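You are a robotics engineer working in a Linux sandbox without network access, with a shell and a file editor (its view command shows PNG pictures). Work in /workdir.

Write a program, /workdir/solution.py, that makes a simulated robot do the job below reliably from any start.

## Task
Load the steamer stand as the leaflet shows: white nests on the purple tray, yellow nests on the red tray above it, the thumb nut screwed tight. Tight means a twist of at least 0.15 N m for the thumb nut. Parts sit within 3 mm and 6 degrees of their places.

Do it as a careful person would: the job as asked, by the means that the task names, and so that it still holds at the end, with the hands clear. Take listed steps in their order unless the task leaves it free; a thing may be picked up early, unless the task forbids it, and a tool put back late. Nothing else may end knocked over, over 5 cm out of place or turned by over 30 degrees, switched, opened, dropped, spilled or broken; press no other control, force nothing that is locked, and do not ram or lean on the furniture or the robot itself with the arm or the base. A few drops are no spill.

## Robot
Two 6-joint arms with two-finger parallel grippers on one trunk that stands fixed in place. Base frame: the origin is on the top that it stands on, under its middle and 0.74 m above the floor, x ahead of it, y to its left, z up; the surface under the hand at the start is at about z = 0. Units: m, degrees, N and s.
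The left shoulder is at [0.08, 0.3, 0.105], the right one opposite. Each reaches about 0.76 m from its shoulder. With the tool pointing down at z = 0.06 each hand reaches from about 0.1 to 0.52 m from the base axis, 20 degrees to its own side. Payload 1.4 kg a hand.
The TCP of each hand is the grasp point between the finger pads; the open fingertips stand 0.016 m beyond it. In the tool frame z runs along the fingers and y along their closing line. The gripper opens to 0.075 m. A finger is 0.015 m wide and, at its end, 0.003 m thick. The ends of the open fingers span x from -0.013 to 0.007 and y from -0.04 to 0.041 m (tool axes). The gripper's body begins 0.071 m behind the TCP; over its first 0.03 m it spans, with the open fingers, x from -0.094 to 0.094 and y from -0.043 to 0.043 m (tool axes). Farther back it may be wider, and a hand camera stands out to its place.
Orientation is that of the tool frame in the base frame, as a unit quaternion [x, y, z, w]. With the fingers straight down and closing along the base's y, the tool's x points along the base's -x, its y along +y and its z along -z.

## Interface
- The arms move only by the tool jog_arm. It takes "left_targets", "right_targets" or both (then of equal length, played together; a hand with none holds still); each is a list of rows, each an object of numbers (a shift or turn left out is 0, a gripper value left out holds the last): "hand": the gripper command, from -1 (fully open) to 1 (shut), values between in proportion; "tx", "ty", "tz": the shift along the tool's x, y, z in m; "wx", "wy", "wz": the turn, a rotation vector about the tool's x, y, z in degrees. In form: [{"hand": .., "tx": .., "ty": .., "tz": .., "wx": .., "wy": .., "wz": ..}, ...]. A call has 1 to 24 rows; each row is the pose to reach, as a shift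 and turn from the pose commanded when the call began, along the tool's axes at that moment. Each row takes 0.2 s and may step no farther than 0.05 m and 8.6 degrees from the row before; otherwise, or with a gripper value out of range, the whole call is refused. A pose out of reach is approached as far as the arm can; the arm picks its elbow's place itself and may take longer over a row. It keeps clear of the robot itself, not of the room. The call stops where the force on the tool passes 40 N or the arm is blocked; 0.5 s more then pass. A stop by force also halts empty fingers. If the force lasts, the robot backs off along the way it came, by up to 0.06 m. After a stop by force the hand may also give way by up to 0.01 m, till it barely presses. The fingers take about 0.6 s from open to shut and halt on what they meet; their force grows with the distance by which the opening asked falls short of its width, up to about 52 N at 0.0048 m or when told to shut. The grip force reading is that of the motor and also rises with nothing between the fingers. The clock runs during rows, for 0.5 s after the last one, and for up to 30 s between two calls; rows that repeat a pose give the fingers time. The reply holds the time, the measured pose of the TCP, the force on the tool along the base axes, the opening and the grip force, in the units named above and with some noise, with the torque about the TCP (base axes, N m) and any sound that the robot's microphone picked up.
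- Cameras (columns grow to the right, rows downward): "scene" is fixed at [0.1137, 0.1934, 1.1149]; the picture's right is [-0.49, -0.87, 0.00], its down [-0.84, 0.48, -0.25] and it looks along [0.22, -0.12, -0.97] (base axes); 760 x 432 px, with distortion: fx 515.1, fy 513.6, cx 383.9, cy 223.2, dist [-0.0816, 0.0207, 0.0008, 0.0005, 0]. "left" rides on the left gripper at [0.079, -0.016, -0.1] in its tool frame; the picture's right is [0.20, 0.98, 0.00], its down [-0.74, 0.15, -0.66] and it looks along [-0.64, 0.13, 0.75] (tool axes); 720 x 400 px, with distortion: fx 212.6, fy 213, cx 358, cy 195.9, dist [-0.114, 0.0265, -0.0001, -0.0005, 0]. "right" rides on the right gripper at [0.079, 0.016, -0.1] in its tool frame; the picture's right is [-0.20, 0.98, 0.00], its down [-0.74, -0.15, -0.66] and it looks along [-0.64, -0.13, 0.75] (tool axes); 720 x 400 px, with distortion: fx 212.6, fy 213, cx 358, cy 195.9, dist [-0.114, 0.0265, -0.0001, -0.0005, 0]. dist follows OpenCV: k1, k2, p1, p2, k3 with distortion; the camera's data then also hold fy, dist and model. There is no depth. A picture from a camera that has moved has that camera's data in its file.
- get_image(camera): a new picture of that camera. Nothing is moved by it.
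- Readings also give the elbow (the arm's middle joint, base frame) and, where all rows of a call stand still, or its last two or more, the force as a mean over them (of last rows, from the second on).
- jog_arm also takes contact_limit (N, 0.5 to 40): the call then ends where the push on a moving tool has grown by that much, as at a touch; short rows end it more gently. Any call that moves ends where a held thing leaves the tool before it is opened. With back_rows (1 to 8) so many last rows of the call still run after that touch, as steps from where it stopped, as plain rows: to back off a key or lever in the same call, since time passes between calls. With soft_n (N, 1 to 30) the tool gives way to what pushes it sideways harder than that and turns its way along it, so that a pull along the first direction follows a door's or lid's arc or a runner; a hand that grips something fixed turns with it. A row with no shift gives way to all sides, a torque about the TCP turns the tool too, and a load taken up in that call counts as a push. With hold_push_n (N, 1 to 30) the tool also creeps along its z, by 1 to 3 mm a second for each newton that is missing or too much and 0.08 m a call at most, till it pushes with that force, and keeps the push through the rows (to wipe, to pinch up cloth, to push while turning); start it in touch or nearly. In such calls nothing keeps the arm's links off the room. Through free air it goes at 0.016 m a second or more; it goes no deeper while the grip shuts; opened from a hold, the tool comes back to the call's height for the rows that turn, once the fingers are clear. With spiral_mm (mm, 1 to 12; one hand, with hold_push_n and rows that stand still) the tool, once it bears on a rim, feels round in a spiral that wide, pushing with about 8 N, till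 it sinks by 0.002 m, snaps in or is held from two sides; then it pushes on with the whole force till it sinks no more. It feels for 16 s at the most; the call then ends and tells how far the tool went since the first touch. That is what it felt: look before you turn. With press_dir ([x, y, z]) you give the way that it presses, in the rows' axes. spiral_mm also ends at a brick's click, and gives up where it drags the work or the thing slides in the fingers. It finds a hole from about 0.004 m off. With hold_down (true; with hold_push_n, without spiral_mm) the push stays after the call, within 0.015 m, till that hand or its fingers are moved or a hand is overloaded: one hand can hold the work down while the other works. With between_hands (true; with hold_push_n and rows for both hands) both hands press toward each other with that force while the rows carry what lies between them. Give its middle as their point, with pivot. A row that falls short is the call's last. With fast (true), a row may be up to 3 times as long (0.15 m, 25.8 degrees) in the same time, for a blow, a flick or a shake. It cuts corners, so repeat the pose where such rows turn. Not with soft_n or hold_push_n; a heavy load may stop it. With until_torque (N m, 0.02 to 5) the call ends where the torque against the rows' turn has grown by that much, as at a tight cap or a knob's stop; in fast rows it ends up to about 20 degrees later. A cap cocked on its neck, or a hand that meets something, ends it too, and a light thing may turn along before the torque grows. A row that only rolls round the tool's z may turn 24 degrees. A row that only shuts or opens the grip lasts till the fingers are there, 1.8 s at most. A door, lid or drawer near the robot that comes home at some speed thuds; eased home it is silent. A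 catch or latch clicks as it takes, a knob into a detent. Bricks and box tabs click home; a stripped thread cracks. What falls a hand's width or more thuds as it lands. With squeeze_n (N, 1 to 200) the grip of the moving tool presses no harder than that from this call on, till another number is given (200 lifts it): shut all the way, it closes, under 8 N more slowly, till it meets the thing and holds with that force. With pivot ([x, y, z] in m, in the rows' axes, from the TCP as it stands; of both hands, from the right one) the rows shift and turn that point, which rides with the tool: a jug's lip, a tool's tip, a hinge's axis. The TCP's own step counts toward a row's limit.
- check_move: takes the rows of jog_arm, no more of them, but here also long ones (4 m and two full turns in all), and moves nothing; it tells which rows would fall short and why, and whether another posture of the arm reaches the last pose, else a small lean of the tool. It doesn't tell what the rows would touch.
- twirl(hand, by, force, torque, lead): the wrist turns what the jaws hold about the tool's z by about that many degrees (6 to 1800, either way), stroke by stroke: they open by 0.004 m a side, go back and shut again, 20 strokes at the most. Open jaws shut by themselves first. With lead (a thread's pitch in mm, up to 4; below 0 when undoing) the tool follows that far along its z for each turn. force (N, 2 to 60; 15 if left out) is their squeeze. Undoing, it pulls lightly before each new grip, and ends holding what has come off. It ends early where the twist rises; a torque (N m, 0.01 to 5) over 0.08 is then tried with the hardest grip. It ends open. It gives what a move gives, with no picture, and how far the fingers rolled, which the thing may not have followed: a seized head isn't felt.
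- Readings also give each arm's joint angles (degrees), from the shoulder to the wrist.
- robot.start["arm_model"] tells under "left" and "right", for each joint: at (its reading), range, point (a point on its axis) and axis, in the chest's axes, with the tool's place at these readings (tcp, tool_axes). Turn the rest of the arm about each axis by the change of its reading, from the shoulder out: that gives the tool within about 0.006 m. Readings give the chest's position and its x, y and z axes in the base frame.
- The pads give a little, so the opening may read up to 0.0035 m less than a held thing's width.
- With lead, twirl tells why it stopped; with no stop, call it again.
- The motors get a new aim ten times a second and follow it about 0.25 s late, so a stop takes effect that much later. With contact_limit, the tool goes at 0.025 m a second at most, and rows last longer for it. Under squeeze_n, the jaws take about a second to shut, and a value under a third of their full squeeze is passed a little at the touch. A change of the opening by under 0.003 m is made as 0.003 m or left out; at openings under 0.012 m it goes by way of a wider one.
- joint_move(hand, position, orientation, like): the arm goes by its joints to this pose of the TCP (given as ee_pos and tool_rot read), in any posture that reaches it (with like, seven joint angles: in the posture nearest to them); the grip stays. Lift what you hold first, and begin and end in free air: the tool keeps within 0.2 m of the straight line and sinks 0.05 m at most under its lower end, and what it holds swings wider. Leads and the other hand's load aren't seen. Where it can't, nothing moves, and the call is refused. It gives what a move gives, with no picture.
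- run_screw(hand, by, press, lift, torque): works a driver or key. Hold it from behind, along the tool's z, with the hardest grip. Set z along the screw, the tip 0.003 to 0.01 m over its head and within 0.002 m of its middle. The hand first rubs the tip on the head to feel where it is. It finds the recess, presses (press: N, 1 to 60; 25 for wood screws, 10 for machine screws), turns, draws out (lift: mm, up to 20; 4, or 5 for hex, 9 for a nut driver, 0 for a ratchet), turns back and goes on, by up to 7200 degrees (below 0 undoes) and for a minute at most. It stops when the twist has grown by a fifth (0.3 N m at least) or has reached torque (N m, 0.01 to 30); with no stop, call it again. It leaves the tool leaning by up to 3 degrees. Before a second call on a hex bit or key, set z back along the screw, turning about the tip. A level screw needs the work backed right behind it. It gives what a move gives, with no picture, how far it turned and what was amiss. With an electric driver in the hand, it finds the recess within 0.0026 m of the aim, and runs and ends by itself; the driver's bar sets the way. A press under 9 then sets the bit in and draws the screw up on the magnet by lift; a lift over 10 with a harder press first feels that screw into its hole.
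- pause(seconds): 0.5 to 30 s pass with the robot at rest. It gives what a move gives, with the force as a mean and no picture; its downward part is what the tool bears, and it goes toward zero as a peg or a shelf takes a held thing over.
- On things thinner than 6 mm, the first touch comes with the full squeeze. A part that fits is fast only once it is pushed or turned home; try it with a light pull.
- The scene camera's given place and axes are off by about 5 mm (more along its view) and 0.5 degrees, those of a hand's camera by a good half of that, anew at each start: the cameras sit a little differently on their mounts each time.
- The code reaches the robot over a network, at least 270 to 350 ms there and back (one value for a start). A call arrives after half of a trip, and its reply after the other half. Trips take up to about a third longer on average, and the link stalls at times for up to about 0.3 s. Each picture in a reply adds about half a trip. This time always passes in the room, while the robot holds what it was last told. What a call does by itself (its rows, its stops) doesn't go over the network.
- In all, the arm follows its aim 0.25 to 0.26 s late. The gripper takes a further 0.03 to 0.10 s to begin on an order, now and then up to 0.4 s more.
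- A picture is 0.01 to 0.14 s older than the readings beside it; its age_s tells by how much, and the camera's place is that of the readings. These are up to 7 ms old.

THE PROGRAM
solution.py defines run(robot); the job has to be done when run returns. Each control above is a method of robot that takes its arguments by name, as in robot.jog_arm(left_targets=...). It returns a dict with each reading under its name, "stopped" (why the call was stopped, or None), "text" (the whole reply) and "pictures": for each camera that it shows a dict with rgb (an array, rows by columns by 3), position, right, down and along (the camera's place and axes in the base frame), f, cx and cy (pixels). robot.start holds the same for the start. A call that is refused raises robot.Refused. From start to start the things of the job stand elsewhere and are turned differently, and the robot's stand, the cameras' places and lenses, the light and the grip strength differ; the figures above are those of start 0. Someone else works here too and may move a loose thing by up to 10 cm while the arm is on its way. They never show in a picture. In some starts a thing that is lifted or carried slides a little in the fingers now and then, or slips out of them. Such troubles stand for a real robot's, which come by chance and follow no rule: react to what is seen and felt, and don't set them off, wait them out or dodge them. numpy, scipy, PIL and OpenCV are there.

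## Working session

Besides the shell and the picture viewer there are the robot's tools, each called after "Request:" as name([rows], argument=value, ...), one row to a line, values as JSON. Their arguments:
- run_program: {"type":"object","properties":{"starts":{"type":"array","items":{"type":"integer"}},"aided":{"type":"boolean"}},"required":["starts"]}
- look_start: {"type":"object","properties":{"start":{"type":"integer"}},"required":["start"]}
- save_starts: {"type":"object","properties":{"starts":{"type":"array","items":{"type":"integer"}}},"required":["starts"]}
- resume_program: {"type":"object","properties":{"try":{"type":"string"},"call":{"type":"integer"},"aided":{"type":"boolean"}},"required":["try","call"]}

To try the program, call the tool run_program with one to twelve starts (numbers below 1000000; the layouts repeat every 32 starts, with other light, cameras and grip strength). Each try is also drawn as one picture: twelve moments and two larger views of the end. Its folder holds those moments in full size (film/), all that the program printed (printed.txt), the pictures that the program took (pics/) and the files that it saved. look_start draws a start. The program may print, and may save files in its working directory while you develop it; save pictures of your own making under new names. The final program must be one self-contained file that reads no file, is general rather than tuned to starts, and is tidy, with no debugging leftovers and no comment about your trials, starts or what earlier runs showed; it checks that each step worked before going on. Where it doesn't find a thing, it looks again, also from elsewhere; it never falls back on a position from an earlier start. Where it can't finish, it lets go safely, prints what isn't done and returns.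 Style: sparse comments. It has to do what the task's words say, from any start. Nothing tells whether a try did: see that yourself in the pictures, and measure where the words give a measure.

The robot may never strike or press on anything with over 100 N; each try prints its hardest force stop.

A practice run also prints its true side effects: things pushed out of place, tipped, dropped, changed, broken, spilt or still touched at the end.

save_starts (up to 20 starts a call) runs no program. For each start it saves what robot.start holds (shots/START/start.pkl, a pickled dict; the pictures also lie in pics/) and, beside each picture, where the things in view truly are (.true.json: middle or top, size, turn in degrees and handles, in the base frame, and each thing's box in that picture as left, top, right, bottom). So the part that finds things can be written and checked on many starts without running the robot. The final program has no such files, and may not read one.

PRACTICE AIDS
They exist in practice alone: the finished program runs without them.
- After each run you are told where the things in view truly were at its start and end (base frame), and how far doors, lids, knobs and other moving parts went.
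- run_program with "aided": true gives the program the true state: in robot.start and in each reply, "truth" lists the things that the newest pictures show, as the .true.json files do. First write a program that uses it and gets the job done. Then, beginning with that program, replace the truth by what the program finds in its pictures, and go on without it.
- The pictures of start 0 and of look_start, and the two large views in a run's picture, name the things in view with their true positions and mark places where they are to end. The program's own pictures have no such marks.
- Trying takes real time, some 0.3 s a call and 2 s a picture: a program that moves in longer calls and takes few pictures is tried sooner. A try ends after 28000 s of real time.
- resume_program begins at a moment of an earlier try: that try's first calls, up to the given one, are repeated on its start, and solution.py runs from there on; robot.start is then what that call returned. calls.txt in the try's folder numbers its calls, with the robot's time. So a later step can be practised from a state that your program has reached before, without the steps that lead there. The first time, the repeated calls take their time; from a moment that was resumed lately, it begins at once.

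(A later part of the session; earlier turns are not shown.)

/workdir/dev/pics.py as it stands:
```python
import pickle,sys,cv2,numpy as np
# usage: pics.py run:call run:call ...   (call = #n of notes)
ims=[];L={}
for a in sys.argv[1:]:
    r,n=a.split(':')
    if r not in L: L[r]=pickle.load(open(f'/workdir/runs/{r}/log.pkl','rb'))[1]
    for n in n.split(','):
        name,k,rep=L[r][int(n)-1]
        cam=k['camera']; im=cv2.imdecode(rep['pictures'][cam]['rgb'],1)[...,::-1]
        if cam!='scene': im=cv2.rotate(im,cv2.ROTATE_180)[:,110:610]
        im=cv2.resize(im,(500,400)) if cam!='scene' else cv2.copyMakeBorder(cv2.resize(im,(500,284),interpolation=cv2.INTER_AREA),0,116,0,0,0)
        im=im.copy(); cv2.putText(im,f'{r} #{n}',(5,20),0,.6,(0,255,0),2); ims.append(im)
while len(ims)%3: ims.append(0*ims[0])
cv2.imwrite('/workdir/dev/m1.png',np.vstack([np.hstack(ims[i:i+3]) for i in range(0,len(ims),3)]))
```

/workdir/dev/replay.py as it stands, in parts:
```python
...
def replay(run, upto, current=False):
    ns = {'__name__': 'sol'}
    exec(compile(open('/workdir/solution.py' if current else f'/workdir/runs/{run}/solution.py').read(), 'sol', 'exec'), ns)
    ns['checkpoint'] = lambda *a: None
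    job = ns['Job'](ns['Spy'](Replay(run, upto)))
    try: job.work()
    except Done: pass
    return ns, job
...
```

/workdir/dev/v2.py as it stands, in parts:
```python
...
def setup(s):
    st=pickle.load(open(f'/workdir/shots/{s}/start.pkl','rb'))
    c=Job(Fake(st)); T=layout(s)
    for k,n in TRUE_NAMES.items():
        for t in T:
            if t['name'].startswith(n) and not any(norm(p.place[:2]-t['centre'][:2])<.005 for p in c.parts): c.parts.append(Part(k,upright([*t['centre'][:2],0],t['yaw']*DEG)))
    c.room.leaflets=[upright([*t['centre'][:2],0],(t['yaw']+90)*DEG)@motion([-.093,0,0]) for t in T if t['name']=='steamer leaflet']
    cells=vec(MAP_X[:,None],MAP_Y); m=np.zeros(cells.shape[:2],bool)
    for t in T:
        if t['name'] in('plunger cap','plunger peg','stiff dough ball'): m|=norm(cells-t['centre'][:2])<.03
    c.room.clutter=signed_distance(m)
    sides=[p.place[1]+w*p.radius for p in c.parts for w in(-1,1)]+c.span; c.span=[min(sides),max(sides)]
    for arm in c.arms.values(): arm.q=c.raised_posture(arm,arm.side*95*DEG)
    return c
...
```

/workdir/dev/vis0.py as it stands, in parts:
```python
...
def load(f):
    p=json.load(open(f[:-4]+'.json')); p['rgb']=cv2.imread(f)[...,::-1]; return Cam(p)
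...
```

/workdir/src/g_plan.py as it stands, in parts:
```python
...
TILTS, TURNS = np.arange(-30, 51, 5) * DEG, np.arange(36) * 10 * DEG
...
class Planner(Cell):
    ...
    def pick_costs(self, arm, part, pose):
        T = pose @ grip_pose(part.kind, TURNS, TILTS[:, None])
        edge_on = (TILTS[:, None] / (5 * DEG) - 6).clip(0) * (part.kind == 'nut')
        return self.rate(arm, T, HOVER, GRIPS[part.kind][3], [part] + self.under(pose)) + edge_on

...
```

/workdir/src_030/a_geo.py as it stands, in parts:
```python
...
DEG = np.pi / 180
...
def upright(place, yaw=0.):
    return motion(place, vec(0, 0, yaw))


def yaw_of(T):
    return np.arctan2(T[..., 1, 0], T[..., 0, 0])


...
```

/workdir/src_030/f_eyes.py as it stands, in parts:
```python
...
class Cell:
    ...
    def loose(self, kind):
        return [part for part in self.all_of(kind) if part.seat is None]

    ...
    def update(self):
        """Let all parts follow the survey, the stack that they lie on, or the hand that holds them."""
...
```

```bash
cd /workdir && cp -r src src_031 && python dev/score.py 031; python dev/b8.py 031; grep -n -B12 -A12 "TROUBLE no way" runs/031_start307/notes.txt | cut -c1-220
```

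```text
031_start288 2 0 1 2 | 1 1 1 1 | tray tilts [0, 0] nut z 0.144 stud tries 3 lowered 8 troubles []
031_start290 1 1 1 0 | 2 1 1 1 | tray tilts [0, 0] nut z 0.144 stud tries 3 lowered 13 troubles []
031_start291 1 1 0 2 | 0 1 1 1 | tray tilts [0, 0] nut z 0.144 stud tries 4 lowered 10 troubles ['#142']
031_start293 0 1 0 1 | 2 2 1 1 | tray tilts [0, 0] nut z 0.144 stud tries 3 lowered 9 troubles []
031_start299 1 1 1 2 | 1 0 1 1 | tray tilts [0, 0] nut z 0.144 stud tries 3 lowered 8 troubles []
031_start302 1 1 1 1 | 1 2 1 1 | tray tilts [0, 0] nut z 0.144 stud tries 3 lowered 9 troubles []
031_start307 1 0 1 1 | 1 1 2 1 | tray tilts [0, 0] nut z 0.144 stud tries 5 lowered 9 troubles ['#278']
031_start309 0 1 2 1 | 1 2 1 1 | tray tilts [0, 0] nut z 0.144 stud tries 3 lowered 10 troubles []
031_start313 1 0 0 1 | 1 1 0 1 | tray tilts [0, 0] nut z 0.144 stud tries 3 lowered 8 troubles []
031_start315 0 1 1 1 | 1 0 1 0 | tray tilts [0, 0] nut z 0.144 stud tries 3 lowered 8 troubles []
031_start317 1 2 1 0 | 1 1 1 1 | tray tilts [0, 0] nut z 0.144 stud tries 3 lowered 9 troubles ['#317', '#382', '#443', '#630']
031_start341 2 1 1 1 | 2 2 1 2 | tray tilts [0, 0] nut z 0.144 stud tries 3 lowered 9 troubles []
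031_start288 l tilt 10 r 296 try 0 nut-tray [ 0.5 -0.5] tray-stud [ 0.6 -0.8] settle [ 0.  -0.2] sum [ 1.1 -1.5] ez -0.5 tilt true/est 2 1.5 -> [0.3 0.5] -8.51 OK
031_start290 r tilt 20 r 300 try 0 nut-tray [1.5 0.4] tray-stud [0. 0.] settle [0.5 0.1] sum [2.  0.5] ez -0.1 tilt true/est 1 1.4 -> [-0.5  0.3] -8.1 OK
031_start291 l tilt 25 r 351 try 0 nut-tray [ 1.5 -0.4] tray-stud [0. 0.] settle [ 0.5 -0.1] sum [ 2.  -0.5] ez 0.2 tilt true/est 1 1.5 -> [ 0.4 -0.5] -1.11 MISS
031_start291 l tilt 25 r 351 try 1 nut-tray [ 1.9 -0.3] tray-stud [0. 0.] settle [0.3 0.1] sum [ 2.2 -0.2] ez -0.1 tilt true/est 2 1.9 -> [ 0.7 -0.3] -7.34 OK
031_start293 r tilt 15 r 266 try 0 nut-tray [0.4 0.1] tray-stud [ 1.  -0.2] settle [-0.3  0.4] sum [1.1 0.3] ez -0.2 tilt true/est 2 1.8 -> [-0.7  0.3] -7.7 OK
031_start299 l tilt 25 r 325 try 0 nut-tray [ 0.1 -0.1] tray-stud [-0.7  0.7] settle [-0.6 -0. ] sum [-1.2  0.5] ez -1.1 tilt true/est 1 1.4 -> [ 0.4 -0.9] -8.85 OK
031_start302 r tilt 10 r 293 try 0 nut-tray [ 1.  -0.2] tray-stud [0. 0.] settle [-0.4 -0.2] sum [ 0.6 -0.4] ez -0.5 tilt true/est 1 1.5 -> [-0.4  0.5] -8.05 OK
031_start307 r tilt 25 r 435 try 0 nut-tray [0.3 0.2] tray-stud [0. 0.] settle [-0.4  0.1] sum [-0.1  0.3] ez -0.7 tilt true/est 1 0.9 -> [0.7 0. ] -1.76 MISS
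031_start307 r tilt 25 r 435 try 1 nut-tray [ 0.9 -1.3] tray-stud [0. 0.] settle [0.9 0.4] sum [ 1.7 -0.9] ez -0.1 tilt true/est 1 1.0 -> [1.5 0.1] -1.04 MISS
031_start307 r tilt 25 r 435 try 2 nut-tray [0.7 0.2] tray-stud [0. 0.] settle [-0.3  0.1] sum [0.4 0.4] ez -0.6 tilt true/est 1 0.6 -> [1.3 1.6] -8.15 OK
031_start309 r tilt 20 r 166 try 0 nut-tray [-0.2 -0.3] tray-stud [ 0.8 -0.6] settle [-0.4  0.3] sum [ 0.2 -0.6] ez -0.6 tilt true/est 2 2.6 -> [ 0.7 -0.4] -7.41 OK
031_start313 l tilt 10 r 294 try 0 nut-tray [ 1.8 -0.8] tray-stud [0. 0.] settle [-0.4 -0.2] sum [ 1.4 -1. ] ez -0.0 tilt true/est 2 1.8 -> [-1.2  0.1] -7.33 OK
031_start315 r tilt 30 r 357 try 0 nut-tray [1.7 0.1] tray-stud [0. 0.] settle [-0.5 -0.8] sum [ 1.3 -0.7] ez 0.0 tilt true/est 1 1.2 -> [-1.1  0.4] -7.31 OK
031_start317 r tilt 35 r 457 try 0 nut-tray [ 1.3 -0.4] tray-stud [0. 0.] settle [-1.  0.] sum [ 0.2 -0.4] ez 0.0 tilt true/est 1 0.7 -> [-1.3  0.2] -7.5 OK
031_start341 r tilt 20 r 165 try 0 nut-tray [ 1.2 -0.1] tray-stud [0. 0.] settle [-0.3 -0.1] sum [ 0.9 -0.2] ez -0.5 tilt true/est 2 2.5 -> [ 0.2 -0.4] -6.81 OK
12 [ 0.79912616 -0.31235227  0.83333333] [0.87929885 0.59402432 0.372678  ]
[ 0.95947161 -0.11127435  0.        ] [ 0.76705707 -0.35256785  1.        ]
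359- 564.1 #269 chosen white left tilt 50 cost 9.4 [ 0.68  0.32 -0.  ] -> [0.32 0.3  0.  ]
360- 564.1 #269 travel left 56 gap 7.4
361- 570.2 #271 match left white 88 90 [-0.12  0.81 -0.07] [0.16 1.01 0.  ] True
362- 570.2 #271 measured left white off 0.8 from 0.22 mark 12 TRUE [0.682, 0.316, 0.009] err [ 1.59 -0.11 -0.12] yaw -105/-0 tilt 0
363- 570.2 #271 travel left 11 gap 6.8
364- 573.6 #273 match left white 76 90 [ 0.73  0.53 -0.34] [ 0.32  0.51 -0.  ] True
365- 573.6 #273 measured left white off 0.9 from 0.15 mark 12 TRUE [0.682, 0.316, 0.009] err [ 2.51 -0.29 -0.19] yaw -105/-0 tilt 0
366- 576.0 #275 match left white 76 90 [-1.29  0.29  0.11] [ 0.1   0.93 -0.  ] True
367- 576.0 #275 measured left white off 1.3 from 0.14 mark 12 TRUE [0.682, 0.316, 0.009] err [ 2.31 -0.19 -0.12] yaw -105/-0 tilt 0
368- 578.4 #277 match left white 63 90 [ 4.15 -3.81 -0.87] [0.25 0.95 0.  ] True
369- 578.4 #277 measured left white off 5.6 from 0.14 mark 13 TRUE [0.682, 0.316, 0.009] err [ 5.3  -2.87 -0.22] yaw -105/-1 tilt 0
370- 581.8 #278 plan white [[inf]] [[inf]] 0 0
371: 581.8 #278 TROUBLE no way to bring the white nest to its place ['                                                                              ~~~~~~~~~^^^^^^', '    return self.move(parts[i], seats[j], direct[i, j]
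372- 584.7 #279 travel left 101 gap 11.4
373- 594.6 #283 travel left 54 gap 42.3
374- 599.3 #286 travel left 66 gap 42.3
375- 604.5 #289 travel left 48 gap 42.3
376- 614.9 #293 travel left 54 gap 42.3
377- 619.6 #296 travel left 53 gap 42.4
378- 624.4 #299 travel left 56 gap 42.2
379- 628.4 #300 travel right 43 gap 46.1
380- 636.8 #304 travel right 53 gap 46.3
381- 641.8 #307 travel right 64 gap 46.3
382- 647.0 #310 travel right 48 gap 46.3
383- 657.3 #314 travel right 54 gap 46.3
```

```bash
cd /workdir && cat dev/replay.py; python dev/pics.py 031_start307:271,273,277; grep -n "#3[1-4][0-9] \(plan\|chosen\|measured\|gripped\|travel\)" runs/031_start307/notes.txt | cut -c1-200 | head -40
```

```text
# replay(run, upto) -> (namespace, job): runs the run's own solution.py on its logged replies
import pickle, cv2, numpy as np, sys
class Done(BaseException): pass
class Replay:
    class Refused(Exception): pass
    def __init__(s, run, upto):
        s.start, s.log = pickle.load(open(f'/workdir/runs/{run}/log.pkl', 'rb')); s.n, s.upto = 0, min(upto, len(s.log))
    def __getattr__(s, name):
        if name.startswith('__'): raise AttributeError(name)
        def call(**k):
            if s.n >= s.upto: raise Done()
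            n, kk, r = s.log[s.n]
            if n != name:
                if name == 'joint_move': raise s.Refused('replayed')
                print('diverged at', s.n, name, n); raise Done()
            s.n += 1
            r = dict(r)
            if r.get('pictures'): r['pictures'] = {c: {**p, 'rgb': cv2.imdecode(p['rgb'], 1)} for c, p in r['pictures'].items()}
            return r
        return call
def replay(run, upto, current=False):
    ns = {'__name__': 'sol'}
    exec(compile(open('/workdir/solution.py' if current else f'/workdir/runs/{run}/solution.py').read(), 'sol', 'exec'), ns)
    ns['checkpoint'] = lambda *a: None
    job = ns['Job'](ns['Spy'](Replay(run, upto)))
    try: job.work()
    except Done: pass
    return ns, job
def chartpic(ns, job, view):
    MX, MY = ns['MAP_X'], ns['MAP_Y']
    rgb, valid = view.plan(MX, MY, 0); im = rgb.clip(0, 255).astype(np.uint8)[..., ::-1].copy(); im[~valid] //= 3
    cells = ns['vec'](MX[:, None], MY, 0)
    im = cv2.resize(im, None, fx=2, fy=2)
    for m, c in ((job.room.clutter < 0, (255, 0, 0)), (job.room.leaflet_gap(cells) < 0, (0, 0, 255))):
        cs, _ = cv2.findContours(cv2.resize(m.astype(np.uint8), None, fx=2, fy=2), cv2.RETR_LIST, cv2.CHAIN_APPROX_NONE); cv2.drawContours(im, cs, -1, c, 1)
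    for p in job.parts:
        cv2.circle(im, (int((p.place[1] - MY[0]) * 400), int((p.place[0] - MX[0]) * 400)), int(p.radius * 400), (0, 255, 0), 1)
    return cv2.rotate(im, cv2.ROTATE_180)
382: 647.0 #310 travel right 48 gap 46.3
383: 657.3 #314 travel right 54 gap 46.3
384: 662.2 #317 travel right 54 gap 46.4
386: 667.0 #320 measured right red off 0.6 from 0.37 mark 0 TRUE [0.307, -0.268, 0.025] err [0.11 0.64 0.13] yaw 73/72 tilt 0
388: 667.0 #320 measured left purple off 0.9 from 0.39 mark 10 TRUE [0.325, 0.059, 0.057] err [1.83 1.02 0.21] yaw 4/4 tilt 0
390: 667.0 #320 measured left purple off 0.6 from 0.40 mark 10 TRUE [0.325, 0.059, 0.057] err [1.86 1.01 0.19] yaw 4/4 tilt 0
392: 667.0 #320 measured right purple off 2.6 from 0.42 mark 10 TRUE [0.325, 0.059, 0.057] err [1.79 1.09 0.21] yaw 4/4 tilt 0
394: 667.0 #320 measured right red off 0.3 from 0.42 mark 0 TRUE [0.307, -0.268, 0.025] err [0.04 0.52 0.12] yaw 73/72 tilt 0
396: 667.0 #320 measured right red off 0.6 from 0.45 mark 0 TRUE [0.307, -0.268, 0.025] err [0.   0.53 0.12] yaw 73/72 tilt 0
398: 667.0 #320 measured right purple off 3.7 from 0.48 mark 10 TRUE [0.325, 0.059, 0.057] err [1.74 1.12 0.23] yaw 4/4 tilt 0
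400: 667.0 #320 measured right red off 2.0 from 0.51 mark 0 TRUE [0.307, -0.268, 0.025] err [-0.04  0.53  0.12] yaw 73/72 tilt 0
421: 667.0 #320 plan white [[15.8]] [[11.3]] 0 0
422: 667.0 #320 chosen white left tilt 50 cost 6.3 [0.68 0.32 0.  ] -> [0.32 0.3  0.  ]
423: 667.0 #320 travel right 56 gap 45.9
424: 677.4 #321 travel left 104 gap 16.1
426: 685.3 #324 measured left white off 5.5 from 0.21 mark 14 TRUE [0.682, 0.316, 0.009] err [2.44 0.79 0.01] yaw -105/-0 tilt 0
427: 685.3 #324 travel left 10 gap 10.3
429: 688.1 #326 measured left white off 0.8 from 0.15 mark 14 TRUE [0.682, 0.316, 0.009] err [ 2.45  0.42 -0.01] yaw -105/-0 tilt 0
431: 690.5 #328 measured left white off 0.6 from 0.14 mark 14 TRUE [0.682, 0.316, 0.009] err [2.14 0.47 0.1 ] yaw -105/-0 tilt 0
433: 692.6 #330 measured left white off 1.7 from 0.14 mark 14 TRUE [0.682, 0.316, 0.009] err [2.07 0.5  0.1 ] yaw -105/-1 tilt 0
436: 697.2 #332 gripped white width 55.0 5.7
441: 699.7 #335 travel left 110 gap 14.9
446: 714.8 #342 measured left white off 0.8 from 0.15 mark 15 TRUE [0.313, 0.3, 0.009] err [2.96 2.82 0.06] yaw -60/15 tilt 0
448: 714.8 #342 plan white [[0.8]] [[6.8]] 0 0
449: 714.8 #342 chosen white left tilt 0 cost 0.8 [0.32 0.3  0.  ] -> [0.32 0.12 0.04]
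450: 714.8 #342 travel left 56 gap 16.8
452: 714.8 #343 measured left white off 0.4 from 0.15 mark 15 TRUE [0.313, 0.3, 0.009] err [2.78 2.75 0.1 ] yaw -60/14 tilt 0
453: 714.8 #343 travel left 56 gap 16.7
455: 720.4 #345 measured left white off 1.2 from 0.18 mark 15 TRUE [0.313, 0.3, 0.009] err [2.15 2.28 0.25] yaw -60/14 tilt 0
457: 722.8 #347 measured left white off 0.6 from 0.16 mark 15 TRUE [0.313, 0.3, 0.009] err [2.08 2.11 0.3 ] yaw -60/14 tilt 0
459: 725.2 #349 measured left white off 0.2 from 0.15 mark 15 TRUE [0.313, 0.3, 0.009] err [2.09 2.16 0.28] yaw -60/14 tilt 0
```

View /workdir/dev/m1.png

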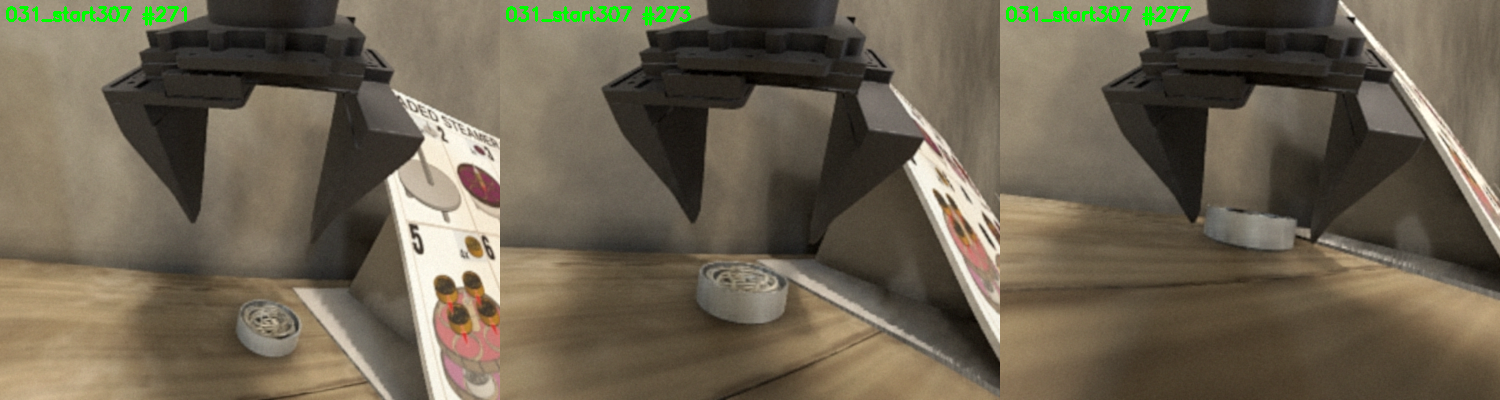

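```bash
cd /workdir && cat > dev/r1.py <<'E'
import sys; sys.path.insert(0,'/workdir/dev')
from replay import *
import pickle
ns,job=replay('031_start307',270); globals().update({k:v for k,v in ns.items() if not k.startswith('__')})
arm=job.arms['left']; part=[p for p in job.loose('white')][0]
print(part.place,[ (p[:3,3].round(3),round(yaw_of(p)/DEG)) for p in job.room.leaflets])
for y in np.arange(.26,.5,.02):
    row=[]
    for x in np.arange(.58,.76,.02):
        part.pose=upright([x,y,0]); c=job.pick_costs(arm,part,part.pose); i,j=np.unravel_index(c.argmin(),c.shape)
        row.append('%5.1f(%2.0f)'%(c.min(),TILTS[i]/DEG) if np.isfinite(c.min()) else '    -    ')
    print('%.2f'%y,*row)
L=job.room.leaflets; job.room.leaflets=[]
y=.32
for x in np.arange(.58,.82,.02):
    part.pose=upright([x,y,0]); c=job.pick_costs(arm,part,part.pose); i,j=np.unravel_index(c.argmin(),c.shape)
    print('%.2f %5.1f(%2.0f)'%(x,c.min(),TILTS[i]/DEG))
st,LOG=pickle.load(open('/workdir/runs/031_start307/log.pkl','rb'))
print([x for n,k,r in LOG[:60] for x in (r.get('truth') or []) if 'steamer leaf' in x['name']][:1])
E
python dev/r1.py 2>&1 | tail -32
```

```text
[ 0.68  0.32 -0.  ] [(array([0.57, 0.05, 0.  ]), 0), (array([0.57, 0.79, 0.  ]), 0), (array([ 0.55, -1.  ,  0.  ]), 0)]
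0.26   3.5(45)     -         -         -         -         -         -         -         -         -    
0.28   2.2(50)   5.6(50)     -         -         -         -         -         -         -         -    
0.30   1.8(45)   4.0(40)   4.9(-30)   9.9(50)     -         -         -         -         -         -    
0.32   1.3(35)   1.7(45)   2.0(50)   2.1(50)   4.2(50)   5.3(50)     -         -         -         -    
0.34   1.0(30)   1.3(40)   1.3(40)   1.6(45)   1.9(45)   2.1(50)   3.7(50)   4.4(50)     -         -    
0.36   0.5(25)   0.7(30)   0.7(30)   0.9(35)   1.2(40)   1.5(45)   1.8(50)   2.9(50)     -         -    
0.38   0.5(25)   0.7(30)   0.8(30)   0.9(35)   1.2(40)   1.5(45)   1.8(50)   2.8(50)     -         -    
0.40   0.5(25)   0.7(30)   0.9(35)   1.0(35)   1.2(40)   1.5(45)   1.8(50)   3.2(50)     -         -    
0.42   0.5(25)   0.7(30)   0.9(35)   1.2(40)   1.3(40)   1.5(45)   1.8(50)   4.2(50)     -         -    
0.44   0.5(25)   0.7(30)   0.9(35)   1.2(40)   1.5(45)   1.6(45)   1.9(50)   6.2(50)     -         -    
0.46   0.7(30)   0.7(30)   0.9(35)   1.2(40)   1.5(45)   1.8(50)   2.1(50)     -         -         -    
0.48   0.7(30)   0.9(35)   1.0(35)   1.2(40)   1.5(45)   1.8(50)   2.8(50)     -         -         -    
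0.58   1.3(35)
0.60   1.7(45)
0.62   2.0(50)
0.64   2.0(50)
0.66   3.1(40)
0.68   3.4(45)
0.70   3.7(50)
0.72   4.1(50)
0.74   inf(-30)
0.76   inf(-30)
0.78   inf(-30)
0.80   inf(-30)
[{'name': 'steamer leaflet', 'centre': [0.663, 0.042, 0.133], 'size': [0.42, 0.193, 0.265], 'yaw': -91.0, 'tilt': 0, 'foot_top_z': [0.0, 0.265]}]
```

```bash
cd /workdir && cat dev/debug.py; cat dev/x11.py; python - <<'E'
import pickle,numpy as np
st,L=pickle.load(open('/workdir/runs/026_start150/log.pkl','rb'))
last=None
for i,(n,k,r) in enumerate(L[425:],426):
    for x in r.get('truth') or []:
        if x['name'].startswith('thumb') and x!=last: print(i,x); last=x
E
```

```text
# ---- development only
import pickle, time, os, sys, traceback
np.set_printoptions(suppress=True, linewidth=200, precision=2)
DEV = {'truth': {}, 'log': [], 'notes': [], 'moves': [], 't': 0.}
TRUE_NAMES = {'white': 'white n', 'yellow': 'yellow n', 'nut': 'thumb', 'stand': 'steamer stand', 'purple': 'purple l', 'red': 'red l'}


def note(*words):
    DEV['notes'].append('%6.1f #%d ' % (DEV['t'], len(DEV['log'])) + ' '.join(str(w) for w in words))


def true_of(kind, place):
    L = [t for t in DEV['truth'].get('now', []) if t['name'].startswith(TRUE_NAMES[kind])]
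    return min(L, key=lambda t: norm(np.array(t['centre'])[:2] - place[:2])) if L else None


def against_truth(cell, part):
    t = true_of(part.kind, part.place)
    if t is None:
        return ''
    h = SHAPES[part.kind][-1][1] / 2
    return 'TRUE %s err %s yaw %.0f/%.0f tilt %s' % (t['centre'], (apply(part.pose, h * UP) - t['centre']) * 1000, t['yaw'], yaw_of(part.pose) / DEG, t.get('tilt'))


class Spy:
    def __init__(self, robot):
        self.inner, self.start, self.Refused = robot, robot.start, robot.Refused

    def __getattr__(self, name):
        if name.startswith('__') or name == 'inner':

        def call(**k):
            r = getattr(self.inner, name)(**k)
            DEV['t'] = r.get('t', DEV['t'])
            if r.get('truth'):
                DEV['truth']['now'] = r['truth']
            slim = dict(r)
            if r.get('pictures'):
                slim['pictures'] = {c: {**p, 'rgb': cv2.imencode('.png', p['rgb'])[1]} for c, p in r['pictures'].items()}
            DEV['log'].append((name, k, slim))
            extra = {a: b for a, b in r.items() if not a.startswith(('left_', 'right_', 'chest', 'left joints', 'right joints')) and a not in ('text', 'truth', 'pictures', 't', 'taken') and b}
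            if extra:
                note('  !', name, extra)
            return r
        return call


def checkpoint(cell, name):
    robots = cell.robot
    cell.robot = None
    for arm in cell.arms.values():
        arm.robot = None
    pickle.dump(dump_state(cell), open('state_%s.pkl' % name, 'wb'))
    cell.robot = robots
    for arm in cell.arms.values():
        arm.robot = robots
    note('CHECKPOINT', name, 'after call', len(DEV['log']))


class Keeper(pickle.Pickler):
    def reducer_override(self, obj):
        if isinstance(obj, type) and globals().get(obj.__name__) is obj and obj.__name__ in KEPT:
            return (eval, ('__import__("builtins").KEPT_CLASSES["%s"]' % obj.__name__,))
        return NotImplemented


KEPT = ('Screwer', 'Planner', 'Handler', 'Seat', 'Arm', 'Cell', 'Job', 'Part', 'Mark', 'Survey', 'Room', 'View', 'Fit')


def dump_state(cell):
    import io
    f = io.BytesIO()
    Keeper(f).dump(cell)
    return f.getvalue()


def restore(path, robot):
    import builtins
    builtins.KEPT_CLASSES = {k: globals().get(k) for k in KEPT}
    cell = pickle.loads(pickle.load(open(path, 'rb')))
    cell.robot = robot
    for arm in cell.arms.values():
        arm.robot = robot
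    return cell


def spied(body):
    def run(robot):
        spy = Spy(robot)
        try:
            body(spy)
        except BaseException:
            note(traceback.format_exc())
            print(traceback.format_exc()[-200:])
        open('notes.txt', 'w').write('\n'.join(DEV['notes']) + '\n')
        pickle.dump(DEV['moves'], open('moves.pkl', 'wb'))
        pickle.dump((robot.start, DEV['log']), open('log.pkl', 'wb'))
    return run
RESUME = '/workdir/runs/027_start201/state_05.pkl'


def run(robot):
    job = restore(RESUME, robot)
    job.work()
    print('checked', job.checked)
426 {'name': 'thumb nut', 'centre': [0.157, 0.106, 0.012], 'size': [0.034, 0.034, 0.024], 'yaw': 82.0, 'tilt': 0, 'foot_top_z': [0.0, 0.024]}
435 {'name': 'thumb nut', 'centre': [0.155, 0.131, 0.016], 'size': [0.034, 0.034, 0.024], 'yaw': 22.0, 'tilt': 84, 'foot_top_z': [-0.007, 0.04]}
```

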